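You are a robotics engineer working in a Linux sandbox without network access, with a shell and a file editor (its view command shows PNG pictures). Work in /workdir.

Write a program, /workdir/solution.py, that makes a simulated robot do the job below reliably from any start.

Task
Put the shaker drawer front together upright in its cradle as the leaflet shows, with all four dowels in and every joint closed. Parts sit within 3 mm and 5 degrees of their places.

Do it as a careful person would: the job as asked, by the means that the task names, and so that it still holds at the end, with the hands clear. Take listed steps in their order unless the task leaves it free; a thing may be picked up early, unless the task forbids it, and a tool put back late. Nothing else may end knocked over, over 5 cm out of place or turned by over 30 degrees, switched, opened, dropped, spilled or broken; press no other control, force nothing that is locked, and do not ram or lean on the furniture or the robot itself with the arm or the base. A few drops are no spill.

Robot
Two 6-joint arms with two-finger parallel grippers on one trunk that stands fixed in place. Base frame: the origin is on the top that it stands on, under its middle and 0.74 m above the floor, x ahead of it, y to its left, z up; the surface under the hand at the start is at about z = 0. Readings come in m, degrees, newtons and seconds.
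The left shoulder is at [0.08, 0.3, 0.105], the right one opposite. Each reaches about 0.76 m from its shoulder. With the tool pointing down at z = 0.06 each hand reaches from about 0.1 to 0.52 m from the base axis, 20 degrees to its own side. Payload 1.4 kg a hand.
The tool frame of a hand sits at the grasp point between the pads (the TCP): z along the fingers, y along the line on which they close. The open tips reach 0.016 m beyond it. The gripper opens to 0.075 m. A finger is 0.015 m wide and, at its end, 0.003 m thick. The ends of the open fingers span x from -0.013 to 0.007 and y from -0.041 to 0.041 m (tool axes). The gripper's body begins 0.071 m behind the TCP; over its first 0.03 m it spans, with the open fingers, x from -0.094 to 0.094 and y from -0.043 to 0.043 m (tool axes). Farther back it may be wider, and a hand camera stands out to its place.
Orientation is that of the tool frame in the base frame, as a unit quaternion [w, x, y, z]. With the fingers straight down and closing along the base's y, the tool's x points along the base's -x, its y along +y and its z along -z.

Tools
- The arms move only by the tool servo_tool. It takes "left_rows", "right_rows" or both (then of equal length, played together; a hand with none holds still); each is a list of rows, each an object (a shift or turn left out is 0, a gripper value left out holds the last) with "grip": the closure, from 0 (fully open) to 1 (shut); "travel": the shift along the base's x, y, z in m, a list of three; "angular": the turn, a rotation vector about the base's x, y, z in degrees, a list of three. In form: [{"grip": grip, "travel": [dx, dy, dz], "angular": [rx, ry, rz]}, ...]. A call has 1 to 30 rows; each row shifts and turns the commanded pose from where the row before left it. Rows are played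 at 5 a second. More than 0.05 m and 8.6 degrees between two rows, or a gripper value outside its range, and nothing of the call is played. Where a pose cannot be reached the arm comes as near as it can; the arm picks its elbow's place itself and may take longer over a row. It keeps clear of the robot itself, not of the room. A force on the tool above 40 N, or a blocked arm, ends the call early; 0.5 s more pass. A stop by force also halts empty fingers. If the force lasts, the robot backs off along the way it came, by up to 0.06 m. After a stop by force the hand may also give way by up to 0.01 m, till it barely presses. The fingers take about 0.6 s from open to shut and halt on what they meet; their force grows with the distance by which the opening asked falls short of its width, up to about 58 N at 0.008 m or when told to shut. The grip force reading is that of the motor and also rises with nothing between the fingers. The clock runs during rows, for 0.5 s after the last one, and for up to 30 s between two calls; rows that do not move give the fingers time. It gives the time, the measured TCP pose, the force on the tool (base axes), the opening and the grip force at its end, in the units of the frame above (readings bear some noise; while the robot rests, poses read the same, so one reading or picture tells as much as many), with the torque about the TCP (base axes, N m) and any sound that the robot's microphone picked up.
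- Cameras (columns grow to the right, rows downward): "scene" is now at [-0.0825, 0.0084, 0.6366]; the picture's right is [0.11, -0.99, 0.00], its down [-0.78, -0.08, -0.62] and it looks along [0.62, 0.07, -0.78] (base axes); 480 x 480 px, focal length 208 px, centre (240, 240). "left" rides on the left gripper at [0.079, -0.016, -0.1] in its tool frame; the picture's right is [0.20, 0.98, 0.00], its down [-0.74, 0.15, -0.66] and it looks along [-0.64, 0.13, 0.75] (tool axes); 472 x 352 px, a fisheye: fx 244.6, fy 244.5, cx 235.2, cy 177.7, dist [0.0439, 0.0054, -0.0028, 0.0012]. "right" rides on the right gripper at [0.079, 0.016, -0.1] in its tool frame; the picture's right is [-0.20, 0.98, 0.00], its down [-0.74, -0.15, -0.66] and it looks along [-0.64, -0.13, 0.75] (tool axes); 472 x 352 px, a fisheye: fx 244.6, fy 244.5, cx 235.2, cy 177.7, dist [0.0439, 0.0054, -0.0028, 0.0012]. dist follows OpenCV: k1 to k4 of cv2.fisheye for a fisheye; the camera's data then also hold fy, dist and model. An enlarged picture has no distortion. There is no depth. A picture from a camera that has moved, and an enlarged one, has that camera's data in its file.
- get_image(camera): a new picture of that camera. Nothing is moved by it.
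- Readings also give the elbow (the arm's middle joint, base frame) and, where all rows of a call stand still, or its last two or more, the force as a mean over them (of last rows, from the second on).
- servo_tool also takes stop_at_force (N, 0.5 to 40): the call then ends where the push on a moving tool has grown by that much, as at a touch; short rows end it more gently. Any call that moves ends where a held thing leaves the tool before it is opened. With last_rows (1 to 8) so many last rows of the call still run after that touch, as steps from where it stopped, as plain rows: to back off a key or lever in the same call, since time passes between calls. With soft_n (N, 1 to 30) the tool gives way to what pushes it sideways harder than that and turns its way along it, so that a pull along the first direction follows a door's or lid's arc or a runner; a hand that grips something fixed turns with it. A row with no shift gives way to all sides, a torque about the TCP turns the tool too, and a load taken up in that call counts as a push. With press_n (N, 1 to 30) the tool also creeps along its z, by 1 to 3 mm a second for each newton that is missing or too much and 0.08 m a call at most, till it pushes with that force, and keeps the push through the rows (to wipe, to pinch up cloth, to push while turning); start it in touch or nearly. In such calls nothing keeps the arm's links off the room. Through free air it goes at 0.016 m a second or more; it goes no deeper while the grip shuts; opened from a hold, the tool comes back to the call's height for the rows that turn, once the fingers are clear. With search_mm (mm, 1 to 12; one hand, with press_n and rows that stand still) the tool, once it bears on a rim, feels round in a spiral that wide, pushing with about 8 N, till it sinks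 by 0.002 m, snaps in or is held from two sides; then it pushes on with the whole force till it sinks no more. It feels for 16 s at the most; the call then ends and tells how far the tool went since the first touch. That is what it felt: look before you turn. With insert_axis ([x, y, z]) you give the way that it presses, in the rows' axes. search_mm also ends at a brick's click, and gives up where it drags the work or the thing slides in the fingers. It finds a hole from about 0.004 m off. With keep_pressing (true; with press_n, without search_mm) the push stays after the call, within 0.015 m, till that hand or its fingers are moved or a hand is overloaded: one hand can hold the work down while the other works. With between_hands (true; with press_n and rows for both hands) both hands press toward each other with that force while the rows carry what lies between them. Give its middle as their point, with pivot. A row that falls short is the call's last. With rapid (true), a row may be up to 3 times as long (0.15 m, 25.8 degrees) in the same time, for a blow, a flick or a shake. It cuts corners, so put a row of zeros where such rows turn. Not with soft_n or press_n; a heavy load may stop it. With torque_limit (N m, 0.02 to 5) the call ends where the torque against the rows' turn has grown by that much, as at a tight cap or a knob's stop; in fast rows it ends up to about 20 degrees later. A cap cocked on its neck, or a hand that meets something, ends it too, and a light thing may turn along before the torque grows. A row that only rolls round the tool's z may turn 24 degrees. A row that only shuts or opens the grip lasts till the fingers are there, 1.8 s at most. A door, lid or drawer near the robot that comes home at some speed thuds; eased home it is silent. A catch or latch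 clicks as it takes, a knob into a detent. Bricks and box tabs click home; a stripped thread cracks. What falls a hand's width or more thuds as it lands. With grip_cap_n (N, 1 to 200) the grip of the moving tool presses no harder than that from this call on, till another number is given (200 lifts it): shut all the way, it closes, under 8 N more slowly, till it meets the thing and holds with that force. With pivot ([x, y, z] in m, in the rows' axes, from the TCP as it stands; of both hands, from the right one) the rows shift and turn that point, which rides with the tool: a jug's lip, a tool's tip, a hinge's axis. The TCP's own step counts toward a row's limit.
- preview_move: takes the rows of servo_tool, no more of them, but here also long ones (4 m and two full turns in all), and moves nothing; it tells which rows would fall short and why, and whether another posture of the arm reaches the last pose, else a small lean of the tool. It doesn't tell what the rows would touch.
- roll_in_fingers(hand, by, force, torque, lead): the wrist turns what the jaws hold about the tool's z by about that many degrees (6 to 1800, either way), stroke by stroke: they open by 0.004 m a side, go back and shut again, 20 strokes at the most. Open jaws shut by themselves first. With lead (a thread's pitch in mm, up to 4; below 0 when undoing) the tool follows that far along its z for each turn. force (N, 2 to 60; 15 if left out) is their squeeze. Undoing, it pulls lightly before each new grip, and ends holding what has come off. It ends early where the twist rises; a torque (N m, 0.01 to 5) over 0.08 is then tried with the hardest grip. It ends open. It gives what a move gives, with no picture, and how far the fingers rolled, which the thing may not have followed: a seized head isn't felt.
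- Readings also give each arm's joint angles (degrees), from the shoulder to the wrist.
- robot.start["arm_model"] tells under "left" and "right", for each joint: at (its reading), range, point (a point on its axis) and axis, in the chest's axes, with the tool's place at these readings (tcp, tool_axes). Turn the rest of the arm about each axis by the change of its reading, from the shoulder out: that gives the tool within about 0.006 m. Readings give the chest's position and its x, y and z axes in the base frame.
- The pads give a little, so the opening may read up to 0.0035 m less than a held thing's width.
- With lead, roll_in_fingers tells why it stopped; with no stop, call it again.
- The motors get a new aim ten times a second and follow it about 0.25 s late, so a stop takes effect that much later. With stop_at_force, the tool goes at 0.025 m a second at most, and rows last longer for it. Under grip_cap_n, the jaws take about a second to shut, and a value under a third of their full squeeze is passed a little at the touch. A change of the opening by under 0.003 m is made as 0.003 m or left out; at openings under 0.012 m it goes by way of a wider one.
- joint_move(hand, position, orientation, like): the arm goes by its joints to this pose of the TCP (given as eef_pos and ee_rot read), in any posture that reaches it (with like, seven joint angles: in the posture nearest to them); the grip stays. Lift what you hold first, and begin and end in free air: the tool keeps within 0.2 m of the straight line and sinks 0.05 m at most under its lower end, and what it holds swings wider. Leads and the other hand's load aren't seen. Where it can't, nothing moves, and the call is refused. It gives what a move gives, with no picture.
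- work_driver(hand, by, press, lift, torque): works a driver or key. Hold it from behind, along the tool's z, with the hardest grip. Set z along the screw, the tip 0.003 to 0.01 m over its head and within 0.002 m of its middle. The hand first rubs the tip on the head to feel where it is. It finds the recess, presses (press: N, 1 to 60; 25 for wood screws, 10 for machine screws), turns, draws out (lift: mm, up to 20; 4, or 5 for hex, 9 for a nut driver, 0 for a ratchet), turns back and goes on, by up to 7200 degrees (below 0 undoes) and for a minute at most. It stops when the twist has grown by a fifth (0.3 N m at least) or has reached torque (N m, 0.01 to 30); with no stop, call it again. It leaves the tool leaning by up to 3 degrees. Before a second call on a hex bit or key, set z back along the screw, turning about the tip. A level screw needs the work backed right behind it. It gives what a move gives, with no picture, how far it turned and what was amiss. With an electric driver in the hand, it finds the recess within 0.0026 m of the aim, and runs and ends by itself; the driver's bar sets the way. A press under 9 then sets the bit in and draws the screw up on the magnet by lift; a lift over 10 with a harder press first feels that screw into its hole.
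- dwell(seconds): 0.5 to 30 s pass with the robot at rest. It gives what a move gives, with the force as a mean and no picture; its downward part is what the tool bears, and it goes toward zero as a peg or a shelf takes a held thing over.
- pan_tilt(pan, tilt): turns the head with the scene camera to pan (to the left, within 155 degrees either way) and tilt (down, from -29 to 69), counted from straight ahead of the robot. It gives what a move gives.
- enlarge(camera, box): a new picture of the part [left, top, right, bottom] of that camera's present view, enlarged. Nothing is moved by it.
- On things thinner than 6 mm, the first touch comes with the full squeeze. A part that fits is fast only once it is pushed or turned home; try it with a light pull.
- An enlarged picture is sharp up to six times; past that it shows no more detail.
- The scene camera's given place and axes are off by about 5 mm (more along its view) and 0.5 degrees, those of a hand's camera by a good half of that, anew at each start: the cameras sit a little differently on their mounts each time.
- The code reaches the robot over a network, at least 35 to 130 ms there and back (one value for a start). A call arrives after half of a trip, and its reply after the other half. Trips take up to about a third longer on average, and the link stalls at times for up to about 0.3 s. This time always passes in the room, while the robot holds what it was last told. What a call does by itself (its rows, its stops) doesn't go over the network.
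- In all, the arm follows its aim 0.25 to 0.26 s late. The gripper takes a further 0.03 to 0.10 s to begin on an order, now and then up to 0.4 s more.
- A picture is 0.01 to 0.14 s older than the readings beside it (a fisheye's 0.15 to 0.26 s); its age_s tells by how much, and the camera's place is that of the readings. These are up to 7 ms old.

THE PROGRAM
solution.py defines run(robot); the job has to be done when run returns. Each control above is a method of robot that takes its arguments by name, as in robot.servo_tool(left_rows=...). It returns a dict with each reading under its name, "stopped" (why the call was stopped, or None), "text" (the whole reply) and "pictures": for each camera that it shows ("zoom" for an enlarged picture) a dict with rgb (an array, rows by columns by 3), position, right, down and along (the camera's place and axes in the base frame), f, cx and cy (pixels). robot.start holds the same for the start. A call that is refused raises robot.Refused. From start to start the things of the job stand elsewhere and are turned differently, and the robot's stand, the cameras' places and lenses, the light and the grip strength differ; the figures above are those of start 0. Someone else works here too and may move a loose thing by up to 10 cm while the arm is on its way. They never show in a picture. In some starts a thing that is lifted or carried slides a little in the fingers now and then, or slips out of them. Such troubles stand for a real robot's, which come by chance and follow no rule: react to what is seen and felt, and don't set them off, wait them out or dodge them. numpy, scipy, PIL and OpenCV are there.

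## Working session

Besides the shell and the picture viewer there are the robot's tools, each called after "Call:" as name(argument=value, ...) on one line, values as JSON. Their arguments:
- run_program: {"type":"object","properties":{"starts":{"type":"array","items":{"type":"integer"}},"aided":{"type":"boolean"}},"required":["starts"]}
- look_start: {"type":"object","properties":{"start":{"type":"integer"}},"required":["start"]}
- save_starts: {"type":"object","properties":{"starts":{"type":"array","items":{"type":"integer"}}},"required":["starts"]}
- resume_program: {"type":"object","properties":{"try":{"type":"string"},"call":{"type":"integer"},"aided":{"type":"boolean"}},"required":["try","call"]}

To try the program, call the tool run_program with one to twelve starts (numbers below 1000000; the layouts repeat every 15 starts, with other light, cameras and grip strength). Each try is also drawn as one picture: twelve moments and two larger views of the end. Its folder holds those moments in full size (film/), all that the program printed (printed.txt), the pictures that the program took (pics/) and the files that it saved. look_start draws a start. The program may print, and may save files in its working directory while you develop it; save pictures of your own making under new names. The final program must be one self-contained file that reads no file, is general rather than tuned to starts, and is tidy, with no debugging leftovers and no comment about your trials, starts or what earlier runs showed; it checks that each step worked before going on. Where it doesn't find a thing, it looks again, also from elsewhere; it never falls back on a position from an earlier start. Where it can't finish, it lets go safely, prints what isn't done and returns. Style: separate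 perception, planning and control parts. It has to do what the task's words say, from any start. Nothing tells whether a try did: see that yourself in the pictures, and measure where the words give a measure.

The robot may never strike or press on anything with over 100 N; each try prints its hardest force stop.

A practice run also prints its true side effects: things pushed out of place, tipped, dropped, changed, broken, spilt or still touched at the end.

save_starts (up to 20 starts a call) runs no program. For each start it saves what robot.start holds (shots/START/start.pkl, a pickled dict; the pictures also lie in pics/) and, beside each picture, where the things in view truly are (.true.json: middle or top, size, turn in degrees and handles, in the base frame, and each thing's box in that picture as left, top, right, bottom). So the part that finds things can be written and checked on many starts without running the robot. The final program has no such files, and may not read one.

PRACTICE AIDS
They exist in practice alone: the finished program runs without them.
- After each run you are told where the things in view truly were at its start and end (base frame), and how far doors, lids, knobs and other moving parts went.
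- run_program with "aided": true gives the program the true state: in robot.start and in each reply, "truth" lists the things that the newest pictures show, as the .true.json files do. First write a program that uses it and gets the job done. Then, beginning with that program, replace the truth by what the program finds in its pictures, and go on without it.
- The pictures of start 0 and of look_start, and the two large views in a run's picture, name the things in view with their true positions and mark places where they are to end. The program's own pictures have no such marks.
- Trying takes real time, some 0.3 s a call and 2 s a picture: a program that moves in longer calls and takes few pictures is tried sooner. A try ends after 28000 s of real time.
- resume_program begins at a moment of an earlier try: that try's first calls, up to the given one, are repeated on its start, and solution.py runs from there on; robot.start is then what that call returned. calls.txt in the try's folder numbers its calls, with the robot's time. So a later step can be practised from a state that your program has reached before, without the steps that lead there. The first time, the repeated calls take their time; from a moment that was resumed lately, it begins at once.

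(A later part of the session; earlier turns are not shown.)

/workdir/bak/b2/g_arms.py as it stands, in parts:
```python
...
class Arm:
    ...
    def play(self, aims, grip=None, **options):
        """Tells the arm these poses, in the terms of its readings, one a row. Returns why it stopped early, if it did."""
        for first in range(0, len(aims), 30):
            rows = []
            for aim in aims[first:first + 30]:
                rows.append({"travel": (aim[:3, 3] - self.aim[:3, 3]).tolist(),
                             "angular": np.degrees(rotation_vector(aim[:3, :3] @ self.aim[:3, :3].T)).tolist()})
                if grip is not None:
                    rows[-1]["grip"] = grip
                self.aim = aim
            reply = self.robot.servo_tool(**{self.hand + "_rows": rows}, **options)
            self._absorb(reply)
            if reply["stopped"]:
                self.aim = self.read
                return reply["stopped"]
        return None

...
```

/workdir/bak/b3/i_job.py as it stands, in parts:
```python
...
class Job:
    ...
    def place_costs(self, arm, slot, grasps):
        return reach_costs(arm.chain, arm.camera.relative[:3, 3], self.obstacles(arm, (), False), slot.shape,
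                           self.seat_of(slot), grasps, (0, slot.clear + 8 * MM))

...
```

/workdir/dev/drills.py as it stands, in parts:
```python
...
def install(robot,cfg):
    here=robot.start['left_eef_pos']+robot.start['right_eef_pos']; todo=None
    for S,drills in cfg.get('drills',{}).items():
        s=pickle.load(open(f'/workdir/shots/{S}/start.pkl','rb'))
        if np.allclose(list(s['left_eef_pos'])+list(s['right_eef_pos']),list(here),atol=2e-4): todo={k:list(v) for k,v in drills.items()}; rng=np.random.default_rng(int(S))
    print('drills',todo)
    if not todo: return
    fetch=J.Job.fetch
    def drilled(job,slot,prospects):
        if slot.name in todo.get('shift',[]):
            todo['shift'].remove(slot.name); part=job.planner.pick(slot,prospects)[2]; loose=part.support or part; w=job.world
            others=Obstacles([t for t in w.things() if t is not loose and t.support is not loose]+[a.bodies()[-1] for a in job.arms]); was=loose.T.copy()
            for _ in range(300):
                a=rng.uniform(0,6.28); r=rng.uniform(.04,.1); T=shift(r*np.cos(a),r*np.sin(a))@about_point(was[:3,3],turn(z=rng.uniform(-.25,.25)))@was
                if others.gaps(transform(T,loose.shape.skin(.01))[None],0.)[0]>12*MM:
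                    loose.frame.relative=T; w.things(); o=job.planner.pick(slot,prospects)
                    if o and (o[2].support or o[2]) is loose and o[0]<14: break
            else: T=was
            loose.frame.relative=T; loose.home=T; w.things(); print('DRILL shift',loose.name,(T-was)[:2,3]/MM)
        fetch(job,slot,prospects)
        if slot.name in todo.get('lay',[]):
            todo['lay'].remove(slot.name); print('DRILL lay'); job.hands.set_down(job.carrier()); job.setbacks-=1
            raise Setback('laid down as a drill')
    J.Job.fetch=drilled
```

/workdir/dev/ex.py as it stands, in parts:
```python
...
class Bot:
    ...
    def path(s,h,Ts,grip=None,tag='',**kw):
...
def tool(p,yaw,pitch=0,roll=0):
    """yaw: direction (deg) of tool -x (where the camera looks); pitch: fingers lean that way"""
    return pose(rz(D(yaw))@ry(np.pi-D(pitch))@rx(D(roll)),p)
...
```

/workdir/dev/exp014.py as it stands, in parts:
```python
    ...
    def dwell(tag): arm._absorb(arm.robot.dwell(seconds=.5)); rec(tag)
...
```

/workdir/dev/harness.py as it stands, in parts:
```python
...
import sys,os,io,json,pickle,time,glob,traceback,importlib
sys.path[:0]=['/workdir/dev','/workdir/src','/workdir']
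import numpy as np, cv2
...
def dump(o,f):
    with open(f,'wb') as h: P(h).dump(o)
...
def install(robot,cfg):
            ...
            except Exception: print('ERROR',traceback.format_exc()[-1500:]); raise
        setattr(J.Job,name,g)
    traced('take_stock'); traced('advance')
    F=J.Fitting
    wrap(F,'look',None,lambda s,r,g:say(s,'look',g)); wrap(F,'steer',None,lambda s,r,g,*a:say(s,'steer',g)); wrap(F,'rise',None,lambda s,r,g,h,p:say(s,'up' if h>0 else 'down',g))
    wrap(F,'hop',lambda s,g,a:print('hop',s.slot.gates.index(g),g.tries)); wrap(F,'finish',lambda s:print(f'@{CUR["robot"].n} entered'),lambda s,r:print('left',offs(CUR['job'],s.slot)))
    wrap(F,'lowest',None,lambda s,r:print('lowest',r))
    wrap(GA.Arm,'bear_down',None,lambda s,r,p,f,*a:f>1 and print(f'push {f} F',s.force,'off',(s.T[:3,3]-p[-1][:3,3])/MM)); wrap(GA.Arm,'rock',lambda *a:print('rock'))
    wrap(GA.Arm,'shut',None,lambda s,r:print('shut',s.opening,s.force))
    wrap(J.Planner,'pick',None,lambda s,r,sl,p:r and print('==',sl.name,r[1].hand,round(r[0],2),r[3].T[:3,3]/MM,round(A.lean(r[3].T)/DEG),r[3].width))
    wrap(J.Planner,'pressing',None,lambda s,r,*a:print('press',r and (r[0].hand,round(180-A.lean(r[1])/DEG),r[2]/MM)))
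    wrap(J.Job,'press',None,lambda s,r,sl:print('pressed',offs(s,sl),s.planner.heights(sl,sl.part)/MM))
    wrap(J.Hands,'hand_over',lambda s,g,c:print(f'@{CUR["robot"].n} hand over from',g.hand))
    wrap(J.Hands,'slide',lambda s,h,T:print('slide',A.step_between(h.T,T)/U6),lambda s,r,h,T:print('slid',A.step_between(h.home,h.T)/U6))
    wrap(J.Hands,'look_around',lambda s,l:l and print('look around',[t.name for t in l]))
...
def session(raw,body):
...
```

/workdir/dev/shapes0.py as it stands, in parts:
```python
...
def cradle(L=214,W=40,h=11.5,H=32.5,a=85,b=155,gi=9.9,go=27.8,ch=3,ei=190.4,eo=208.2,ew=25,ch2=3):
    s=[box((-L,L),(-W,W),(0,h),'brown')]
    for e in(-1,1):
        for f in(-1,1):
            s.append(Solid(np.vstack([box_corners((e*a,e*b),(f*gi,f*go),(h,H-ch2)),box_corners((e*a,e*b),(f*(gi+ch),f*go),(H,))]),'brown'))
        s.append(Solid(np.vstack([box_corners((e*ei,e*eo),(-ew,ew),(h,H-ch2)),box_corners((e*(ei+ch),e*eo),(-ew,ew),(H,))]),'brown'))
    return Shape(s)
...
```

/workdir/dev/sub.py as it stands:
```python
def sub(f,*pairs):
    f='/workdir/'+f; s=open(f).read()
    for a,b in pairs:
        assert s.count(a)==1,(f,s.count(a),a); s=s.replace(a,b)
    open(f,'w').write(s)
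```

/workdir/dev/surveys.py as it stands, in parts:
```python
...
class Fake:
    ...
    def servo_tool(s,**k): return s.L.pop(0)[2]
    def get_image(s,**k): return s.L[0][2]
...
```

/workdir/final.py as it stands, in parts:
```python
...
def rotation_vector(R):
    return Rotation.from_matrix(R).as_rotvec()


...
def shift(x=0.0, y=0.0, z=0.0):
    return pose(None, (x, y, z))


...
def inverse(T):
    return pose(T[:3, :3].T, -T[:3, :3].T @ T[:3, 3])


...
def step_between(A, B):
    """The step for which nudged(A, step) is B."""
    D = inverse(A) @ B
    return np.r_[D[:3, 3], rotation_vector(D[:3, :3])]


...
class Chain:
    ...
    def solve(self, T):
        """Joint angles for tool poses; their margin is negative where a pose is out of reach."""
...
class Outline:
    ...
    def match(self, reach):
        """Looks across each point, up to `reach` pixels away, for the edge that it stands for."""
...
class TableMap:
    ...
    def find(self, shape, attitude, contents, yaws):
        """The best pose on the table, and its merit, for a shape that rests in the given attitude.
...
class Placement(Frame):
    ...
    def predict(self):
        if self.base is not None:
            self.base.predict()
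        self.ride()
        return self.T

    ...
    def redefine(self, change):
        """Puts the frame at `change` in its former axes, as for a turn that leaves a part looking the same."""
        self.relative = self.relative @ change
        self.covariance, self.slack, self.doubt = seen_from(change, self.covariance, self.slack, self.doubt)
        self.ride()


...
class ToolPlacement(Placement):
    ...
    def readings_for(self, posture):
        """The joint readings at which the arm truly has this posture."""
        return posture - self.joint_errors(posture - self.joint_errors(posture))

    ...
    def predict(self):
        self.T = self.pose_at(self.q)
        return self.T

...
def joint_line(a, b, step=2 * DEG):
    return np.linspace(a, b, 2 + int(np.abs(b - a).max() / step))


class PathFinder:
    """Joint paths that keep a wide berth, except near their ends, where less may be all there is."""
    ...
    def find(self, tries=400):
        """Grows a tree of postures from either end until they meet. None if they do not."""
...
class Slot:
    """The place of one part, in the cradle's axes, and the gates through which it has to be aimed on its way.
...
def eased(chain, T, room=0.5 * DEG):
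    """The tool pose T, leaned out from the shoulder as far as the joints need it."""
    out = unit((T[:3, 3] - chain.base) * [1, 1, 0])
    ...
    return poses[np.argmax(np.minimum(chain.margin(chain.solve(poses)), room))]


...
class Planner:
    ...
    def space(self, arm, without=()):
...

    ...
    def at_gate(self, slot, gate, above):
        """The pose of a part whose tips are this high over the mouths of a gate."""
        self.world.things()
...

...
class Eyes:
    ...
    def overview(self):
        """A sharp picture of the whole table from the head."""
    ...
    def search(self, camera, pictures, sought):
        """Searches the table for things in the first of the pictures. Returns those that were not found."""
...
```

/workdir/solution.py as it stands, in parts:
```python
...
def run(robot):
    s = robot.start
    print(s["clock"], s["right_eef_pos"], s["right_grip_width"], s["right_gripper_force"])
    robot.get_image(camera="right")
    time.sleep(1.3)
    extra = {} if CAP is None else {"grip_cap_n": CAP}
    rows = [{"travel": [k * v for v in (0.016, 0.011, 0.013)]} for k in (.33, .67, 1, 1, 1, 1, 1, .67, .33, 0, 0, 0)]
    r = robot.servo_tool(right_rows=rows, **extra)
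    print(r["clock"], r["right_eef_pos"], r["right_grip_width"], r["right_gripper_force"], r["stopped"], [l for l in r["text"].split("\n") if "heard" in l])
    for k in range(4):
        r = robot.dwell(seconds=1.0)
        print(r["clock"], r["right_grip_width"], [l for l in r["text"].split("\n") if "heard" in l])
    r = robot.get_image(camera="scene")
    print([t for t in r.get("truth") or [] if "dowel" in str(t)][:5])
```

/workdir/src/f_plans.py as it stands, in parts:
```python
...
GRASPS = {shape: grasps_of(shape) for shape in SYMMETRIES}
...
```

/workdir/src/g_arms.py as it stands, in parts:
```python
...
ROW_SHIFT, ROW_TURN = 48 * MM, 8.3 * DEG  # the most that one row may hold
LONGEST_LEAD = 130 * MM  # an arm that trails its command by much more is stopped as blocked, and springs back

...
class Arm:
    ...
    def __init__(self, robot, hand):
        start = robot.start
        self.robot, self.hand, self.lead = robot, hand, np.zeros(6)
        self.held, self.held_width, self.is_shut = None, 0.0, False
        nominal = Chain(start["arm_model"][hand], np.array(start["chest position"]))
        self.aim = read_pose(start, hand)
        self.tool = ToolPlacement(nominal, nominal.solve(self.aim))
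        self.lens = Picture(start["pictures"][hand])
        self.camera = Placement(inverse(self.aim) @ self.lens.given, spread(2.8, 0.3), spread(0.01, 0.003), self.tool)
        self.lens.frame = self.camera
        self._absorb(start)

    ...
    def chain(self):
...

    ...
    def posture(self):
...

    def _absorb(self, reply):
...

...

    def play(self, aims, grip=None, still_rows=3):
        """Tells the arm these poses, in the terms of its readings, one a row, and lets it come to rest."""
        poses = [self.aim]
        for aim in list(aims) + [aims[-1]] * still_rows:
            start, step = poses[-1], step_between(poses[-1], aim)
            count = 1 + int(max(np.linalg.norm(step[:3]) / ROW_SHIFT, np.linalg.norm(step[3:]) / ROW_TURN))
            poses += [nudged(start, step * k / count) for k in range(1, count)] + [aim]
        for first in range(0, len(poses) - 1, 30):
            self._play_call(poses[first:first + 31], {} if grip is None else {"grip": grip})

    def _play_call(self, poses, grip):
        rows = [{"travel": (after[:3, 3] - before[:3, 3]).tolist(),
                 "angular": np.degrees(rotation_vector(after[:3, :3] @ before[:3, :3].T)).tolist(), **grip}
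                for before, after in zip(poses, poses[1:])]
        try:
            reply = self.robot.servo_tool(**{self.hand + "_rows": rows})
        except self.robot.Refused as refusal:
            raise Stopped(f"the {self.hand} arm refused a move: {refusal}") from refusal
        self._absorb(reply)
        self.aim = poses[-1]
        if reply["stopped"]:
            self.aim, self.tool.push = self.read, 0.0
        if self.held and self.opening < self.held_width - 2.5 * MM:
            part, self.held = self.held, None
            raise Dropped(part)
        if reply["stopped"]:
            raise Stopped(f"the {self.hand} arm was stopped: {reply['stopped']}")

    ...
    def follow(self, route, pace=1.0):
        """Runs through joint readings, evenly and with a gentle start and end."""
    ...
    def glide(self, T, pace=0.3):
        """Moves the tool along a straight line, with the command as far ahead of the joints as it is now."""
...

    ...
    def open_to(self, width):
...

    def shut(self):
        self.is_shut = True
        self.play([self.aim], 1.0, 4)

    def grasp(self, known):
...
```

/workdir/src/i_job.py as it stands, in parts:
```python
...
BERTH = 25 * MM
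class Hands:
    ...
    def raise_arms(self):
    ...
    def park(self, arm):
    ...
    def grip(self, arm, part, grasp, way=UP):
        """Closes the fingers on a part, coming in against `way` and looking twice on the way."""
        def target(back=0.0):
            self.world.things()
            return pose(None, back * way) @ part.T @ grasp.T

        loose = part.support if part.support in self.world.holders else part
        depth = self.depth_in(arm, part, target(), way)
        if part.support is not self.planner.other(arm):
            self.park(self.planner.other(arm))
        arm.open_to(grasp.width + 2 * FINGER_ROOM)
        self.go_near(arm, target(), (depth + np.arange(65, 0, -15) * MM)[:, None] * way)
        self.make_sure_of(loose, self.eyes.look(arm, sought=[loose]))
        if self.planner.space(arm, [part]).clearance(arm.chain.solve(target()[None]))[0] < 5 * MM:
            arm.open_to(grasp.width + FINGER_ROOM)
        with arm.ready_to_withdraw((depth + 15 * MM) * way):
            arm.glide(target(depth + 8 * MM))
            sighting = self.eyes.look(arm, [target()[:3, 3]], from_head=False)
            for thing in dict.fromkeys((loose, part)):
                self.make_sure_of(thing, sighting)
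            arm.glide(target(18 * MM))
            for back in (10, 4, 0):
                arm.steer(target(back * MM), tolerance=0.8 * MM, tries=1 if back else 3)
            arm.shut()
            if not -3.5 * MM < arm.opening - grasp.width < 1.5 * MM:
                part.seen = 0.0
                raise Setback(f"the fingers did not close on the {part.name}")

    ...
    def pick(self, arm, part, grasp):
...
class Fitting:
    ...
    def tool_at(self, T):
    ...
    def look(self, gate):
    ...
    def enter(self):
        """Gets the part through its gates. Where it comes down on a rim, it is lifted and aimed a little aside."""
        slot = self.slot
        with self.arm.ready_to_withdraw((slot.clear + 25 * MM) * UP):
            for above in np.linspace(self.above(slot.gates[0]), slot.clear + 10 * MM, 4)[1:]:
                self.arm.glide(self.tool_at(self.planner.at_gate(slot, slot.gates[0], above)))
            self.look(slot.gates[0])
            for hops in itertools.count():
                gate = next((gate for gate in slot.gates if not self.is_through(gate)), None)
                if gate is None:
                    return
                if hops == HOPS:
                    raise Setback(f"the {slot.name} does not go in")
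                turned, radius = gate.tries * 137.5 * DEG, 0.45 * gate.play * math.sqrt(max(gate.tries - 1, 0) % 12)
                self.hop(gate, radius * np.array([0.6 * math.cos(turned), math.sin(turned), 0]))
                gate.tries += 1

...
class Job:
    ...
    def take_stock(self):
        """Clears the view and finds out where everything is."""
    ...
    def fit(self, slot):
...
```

```bash
cd /workdir; cp final.py solution.py; cat > /tmp/slides.py <<'EOF'
import glob,re,numpy as np
tot=0
for f in sorted(glob.glob('/workdir/runs/02[2-7]_*/printed.txt')):
    L=open(f).read().split('\n'); ev=[]; carrying=False; n=0
    for i,l in enumerate(L):
        if l.startswith('shut') and not l.startswith('shut 0.0 '): carrying=True; n+=1
        if 'entered' in l or ' stock' in l or l.startswith('slid'): carrying=False
        m=re.match(r'\s+moved (\w+) \[(.*)\]',l)
        if m and carrying:
            nxt=next((x for x in L[i:] if ' fit ' in x),'')
            v=np.array(m.group(2).split(),float)
            if m.group(1)[:3]+'*' in nxt and (np.linalg.norm(v[:3])>5 or np.abs(v[3:]).max()>5): ev.append((re.search(r'\[(\d+)\]',nxt).group(1),m.group(1),v.round().astype(int).tolist()))
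        if 'slipped' in l or 'left the tool' in l: ev.append(l.strip()[:70])
    print(f.split('/')[3],n,ev)
EOF
python /tmp/slides.py | cut -c1-260
```

```text
022_start0 0 []
022_start1 0 []
022_start2 0 []
022_start3 0 []
022_start4 0 []
022_start5 0 []
022_start6 0 []
022_start7 0 []
023_start10 0 []
023_start11 0 []
023_start12 0 []
023_start13 0 []
023_start14 0 []
023_start3 0 []
023_start8 0 []
023_start9 0 []
024_start31 13 [('31', 'rail', [-2, 0, -5, 0, 0, 0])]
024_start32 14 [('578', 'panel', [6, 0, -5, 0, 2, 0])]
024_start33 13 [('265', 'stile', [0, 4, -5, 2, 0, 0]), ('442', 'panel', [-10, 0, -5, 0, -1, 0]), ('554', 'panel', [-1, 0, 7, 0, 0, 0]), ('571', 'panel', [-4, 0, -9, 0, 4, 0])]
024_start37 11 []
024_start38 14 [('597', 'panel', [0, 0, -6, 0, 0, 0])]
024_start40 13 []
025_start45 18 [('34', 'rail', [2, 0, -12, 0, 0, 0])]
025_start48 13 []
025_start49 11 []
025_start51 12 [('305', 'muntin', [0, 3, -6, 4, 0, 0])]
025_start52 16 ['[27] STOP stopped in row 6 (right hand): the held thing left the tool;', 'Setback: a rail slipped out of the fingers.', ('619', 'panel', [2, 0, -8, 0, 1, 0])]
025_start54 13 []
027_start56 20 []
027_start57 15 [('66', 'rail', [3, 0, 4, 0, 1, 0])]
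027_start58 16 []
027_start59 14 []
027_start60 12 [('340', 'stile', [0, 1, -6, 2, 0, 0]), ('427', 'muntin', [0, 0, 24, 2, 0, 0])]
027_start67 14 [('341', 'muntin', [0, -1, -16, 3, 0, 0]), ('828', 'rail', [5, 0, 7, 0, 0, 0])]
```

```bash
cd /workdir; cat > /tmp/e5.py <<'EOF'
from sub import sub
sub('src/g_arms.py',
('''    def play(self, aims, grip=None, still_rows=3):
''','''    def play(self, aims, grip=None, still_rows=3, **options):
'''),
('''            self._play_call(poses[first:first + 31], {} if grip is None else {"grip": grip})

    def _play_call(self, poses, grip):
''','''            self._play_call(poses[first:first + 31], {} if grip is None else {"grip": grip}, options)

    def _play_call(self, poses, grip, options):
'''),
('''self.robot.servo_tool(**{self.hand + "_rows": rows})''','''self.robot.servo_tool(**{self.hand + "_rows": rows}, **options)'''),
('''    def shut(self):
        self.is_shut = True
        self.play([self.aim], 1.0, 4)
''','''    def shut(self, squeeze=FULL_SQUEEZE):
        self.is_shut = True
        self.play([self.aim], 1.0, 4, grip_cap_n=squeeze)
'''),
('''LONGEST_LEAD =''','''FULL_SQUEEZE, LIGHT_SQUEEZE = 200, 12  # caps on the grip, in N; a dowel that slips from a hard grip shoots away
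LONGEST_LEAD ='''))
sub('src/i_job.py',
('''            arm.shut()
            if not -3.5''','''            arm.shut(LIGHT_SQUEEZE if part.shape is DOWEL else FULL_SQUEEZE)
            if not -3.5'''),
('''                self.arm.glide(self.tool_at(self.planner.at_gate(slot, slot.gates[0], above)))
            self.look(slot.gates[0])
''','''                self.arm.glide(self.tool_at(self.planner.at_gate(slot, slot.gates[0], above)))
            if slot.shape is DOWEL:
                self.arm.shut(FULL_SQUEEZE)
            self.look(slot.gates[0])
'''))
sub('dev/harness.py',("lambda s,r:print('shut',s.opening,s.force))","lambda s,r,*a:print('shut',s.opening,s.force,robot.last[s.hand+'_gripper_force']))"))
EOF
PYTHONPATH=dev python /tmp/e5.py
cat > dev/sol_drop.py <<'EOF'
"""dev only (aided): lets go of each part on its way and records where it lands"""
import sys; sys.path[:0]=['/workdir/dev','/workdir/src']
import harness as H, pickle, numpy as np, itertools
import i_job as J
from i_job import *
def body(job,fresh,cfg):
    robot=job.eyes.robot; w,pl,hands=job.world,job.planner,job.hands
    rng=np.random.default_rng(int(abs(robot.start['left_eef_pos'][0])*1e4+abs(robot.start['right_eef_pos'][2])*1e8))
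    asm=Slot.assembly; Slot.assembly=lambda s: asm(s) if s.part else w.cradle.T
    hands.raise_arms(); job.take_stock(); job.fit(job.slots[0]); job.take_stock()
    order=[job.slots[i] for i in (1,2,8,9,5,3,4,6,7,10)]
    for k,slot in enumerate(order):
        try:
            prospects=pl.prospects(slot); option=pl.pick(slot,prospects)
            if option is None: print('no option',slot.name); continue
            _,arm,part,grasp=option; job.origin=part.frame,part.support
            hands.pick(arm,part,grasp)
            if slot.shape is DOWEL and k==1:
                before=part.frame.relative; arm.shut(FULL_SQUEEZE); job.eyes.look(arm,[part.T[:3,3]]); print('firm',step_between(before,part.frame.relative)/STEP_UNITS)
            costs,flips=pl.place_costs(arm,slot,[arm.grasp(GRASPS[slot.shape])]); part.frame.redefine(inverse(flips[0]))
            T=shift(z=.04)@pl.at_gate(slot,slot.gates[0],slot.clear)@inverse(part.frame.relative)
            goal=arm.chain.solve(eased(arm.chain,T)) if np.isfinite(costs[0]) else PARKED
            route=PathFinder(pl.space(arm),arm.posture(),goal,BERTH,pl.random).find()
            q=np.vstack([joint_line(a,b,DEG) for a,b in zip(route,route[1:])]); share=rng.uniform(0,1)**1.3; q=q[:max(2,int(len(q)*share))]
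            play=arm.play; aims=[]; arm.play=lambda a,*b,**c: aims.extend(a); arm.follow([arm.tool.readings_for(x) for x in q[::5]]+[arm.tool.readings_for(q[-1])]); del arm.play
            arm.held=None; arm.is_shut=False; opening=1-(arm.opening+.016)/.075
            poses=[arm.aim]+aims+[aims[-1]]*3
            rows=[{"travel":(b[:3,3]-a[:3,3]).tolist(),"angular":np.degrees(rotation_vector(b[:3,:3]@a[:3,:3].T)).tolist(),"grip":opening if i>=len(aims)-3 else 1.0} for i,(a,b) in enumerate(zip(poses,poses[1:]))]
            cut=max(0,len(rows)-28)
            for chunk in (rows[:cut],rows[cut:]):
                if chunk: r=robot.servo_tool(**{arm.hand+'_rows':chunk}); arm._absorb(r)
            arm.aim=arm.read if r['stopped'] else poses[-1]
            at=part.frame.predict(); part.frame=part.support=None; part.seen=0.
            robot.dwell(seconds=2); near=robot.get_image(camera=arm.hand); H.dump((job,arm,part,at,near['pictures'],near.get('truth')),f'near_{k}.pkl')
            hands.park(arm)
            n=robot.n; H.dump((job,part,at,robot.pics),f'drop_{k}.pkl')
            r=robot.get_image(camera='scene'); pickle.dump(r['truth'],open(f'truth_{k}.pkl','wb'))
            print('DROP',k,slot.name,f'share {share:.2f} from',(at[:3,3]*1000).round(),[(t['centre'],t['tilt']) for t in r['truth'] if part.name in t['name'] and 'holder' not in t['name']])
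            p=job.eyes.overview(); pickle.dump((p.rgb,p.focal,p.centre),open(f'over_{k}.pkl','wb'))
            w.everything.remove(part); w.parts.remove(part)
        except Setback as e:
            print('setback',e)
            for a in job.arms:
                if a.held: p=a.held; a.open_to(.06); w.everything.remove(p); w.parts.remove(p)
                hands.park(a)
def run(robot): H.session(robot,body)
EOF
cp dev/sol_drop.py solution.py; echo '{"verbose":0}' > dev/cfg.json; python -c "
import sys; sys.path[:0]=['/workdir']
import solution"
```

```text
(no output)
```

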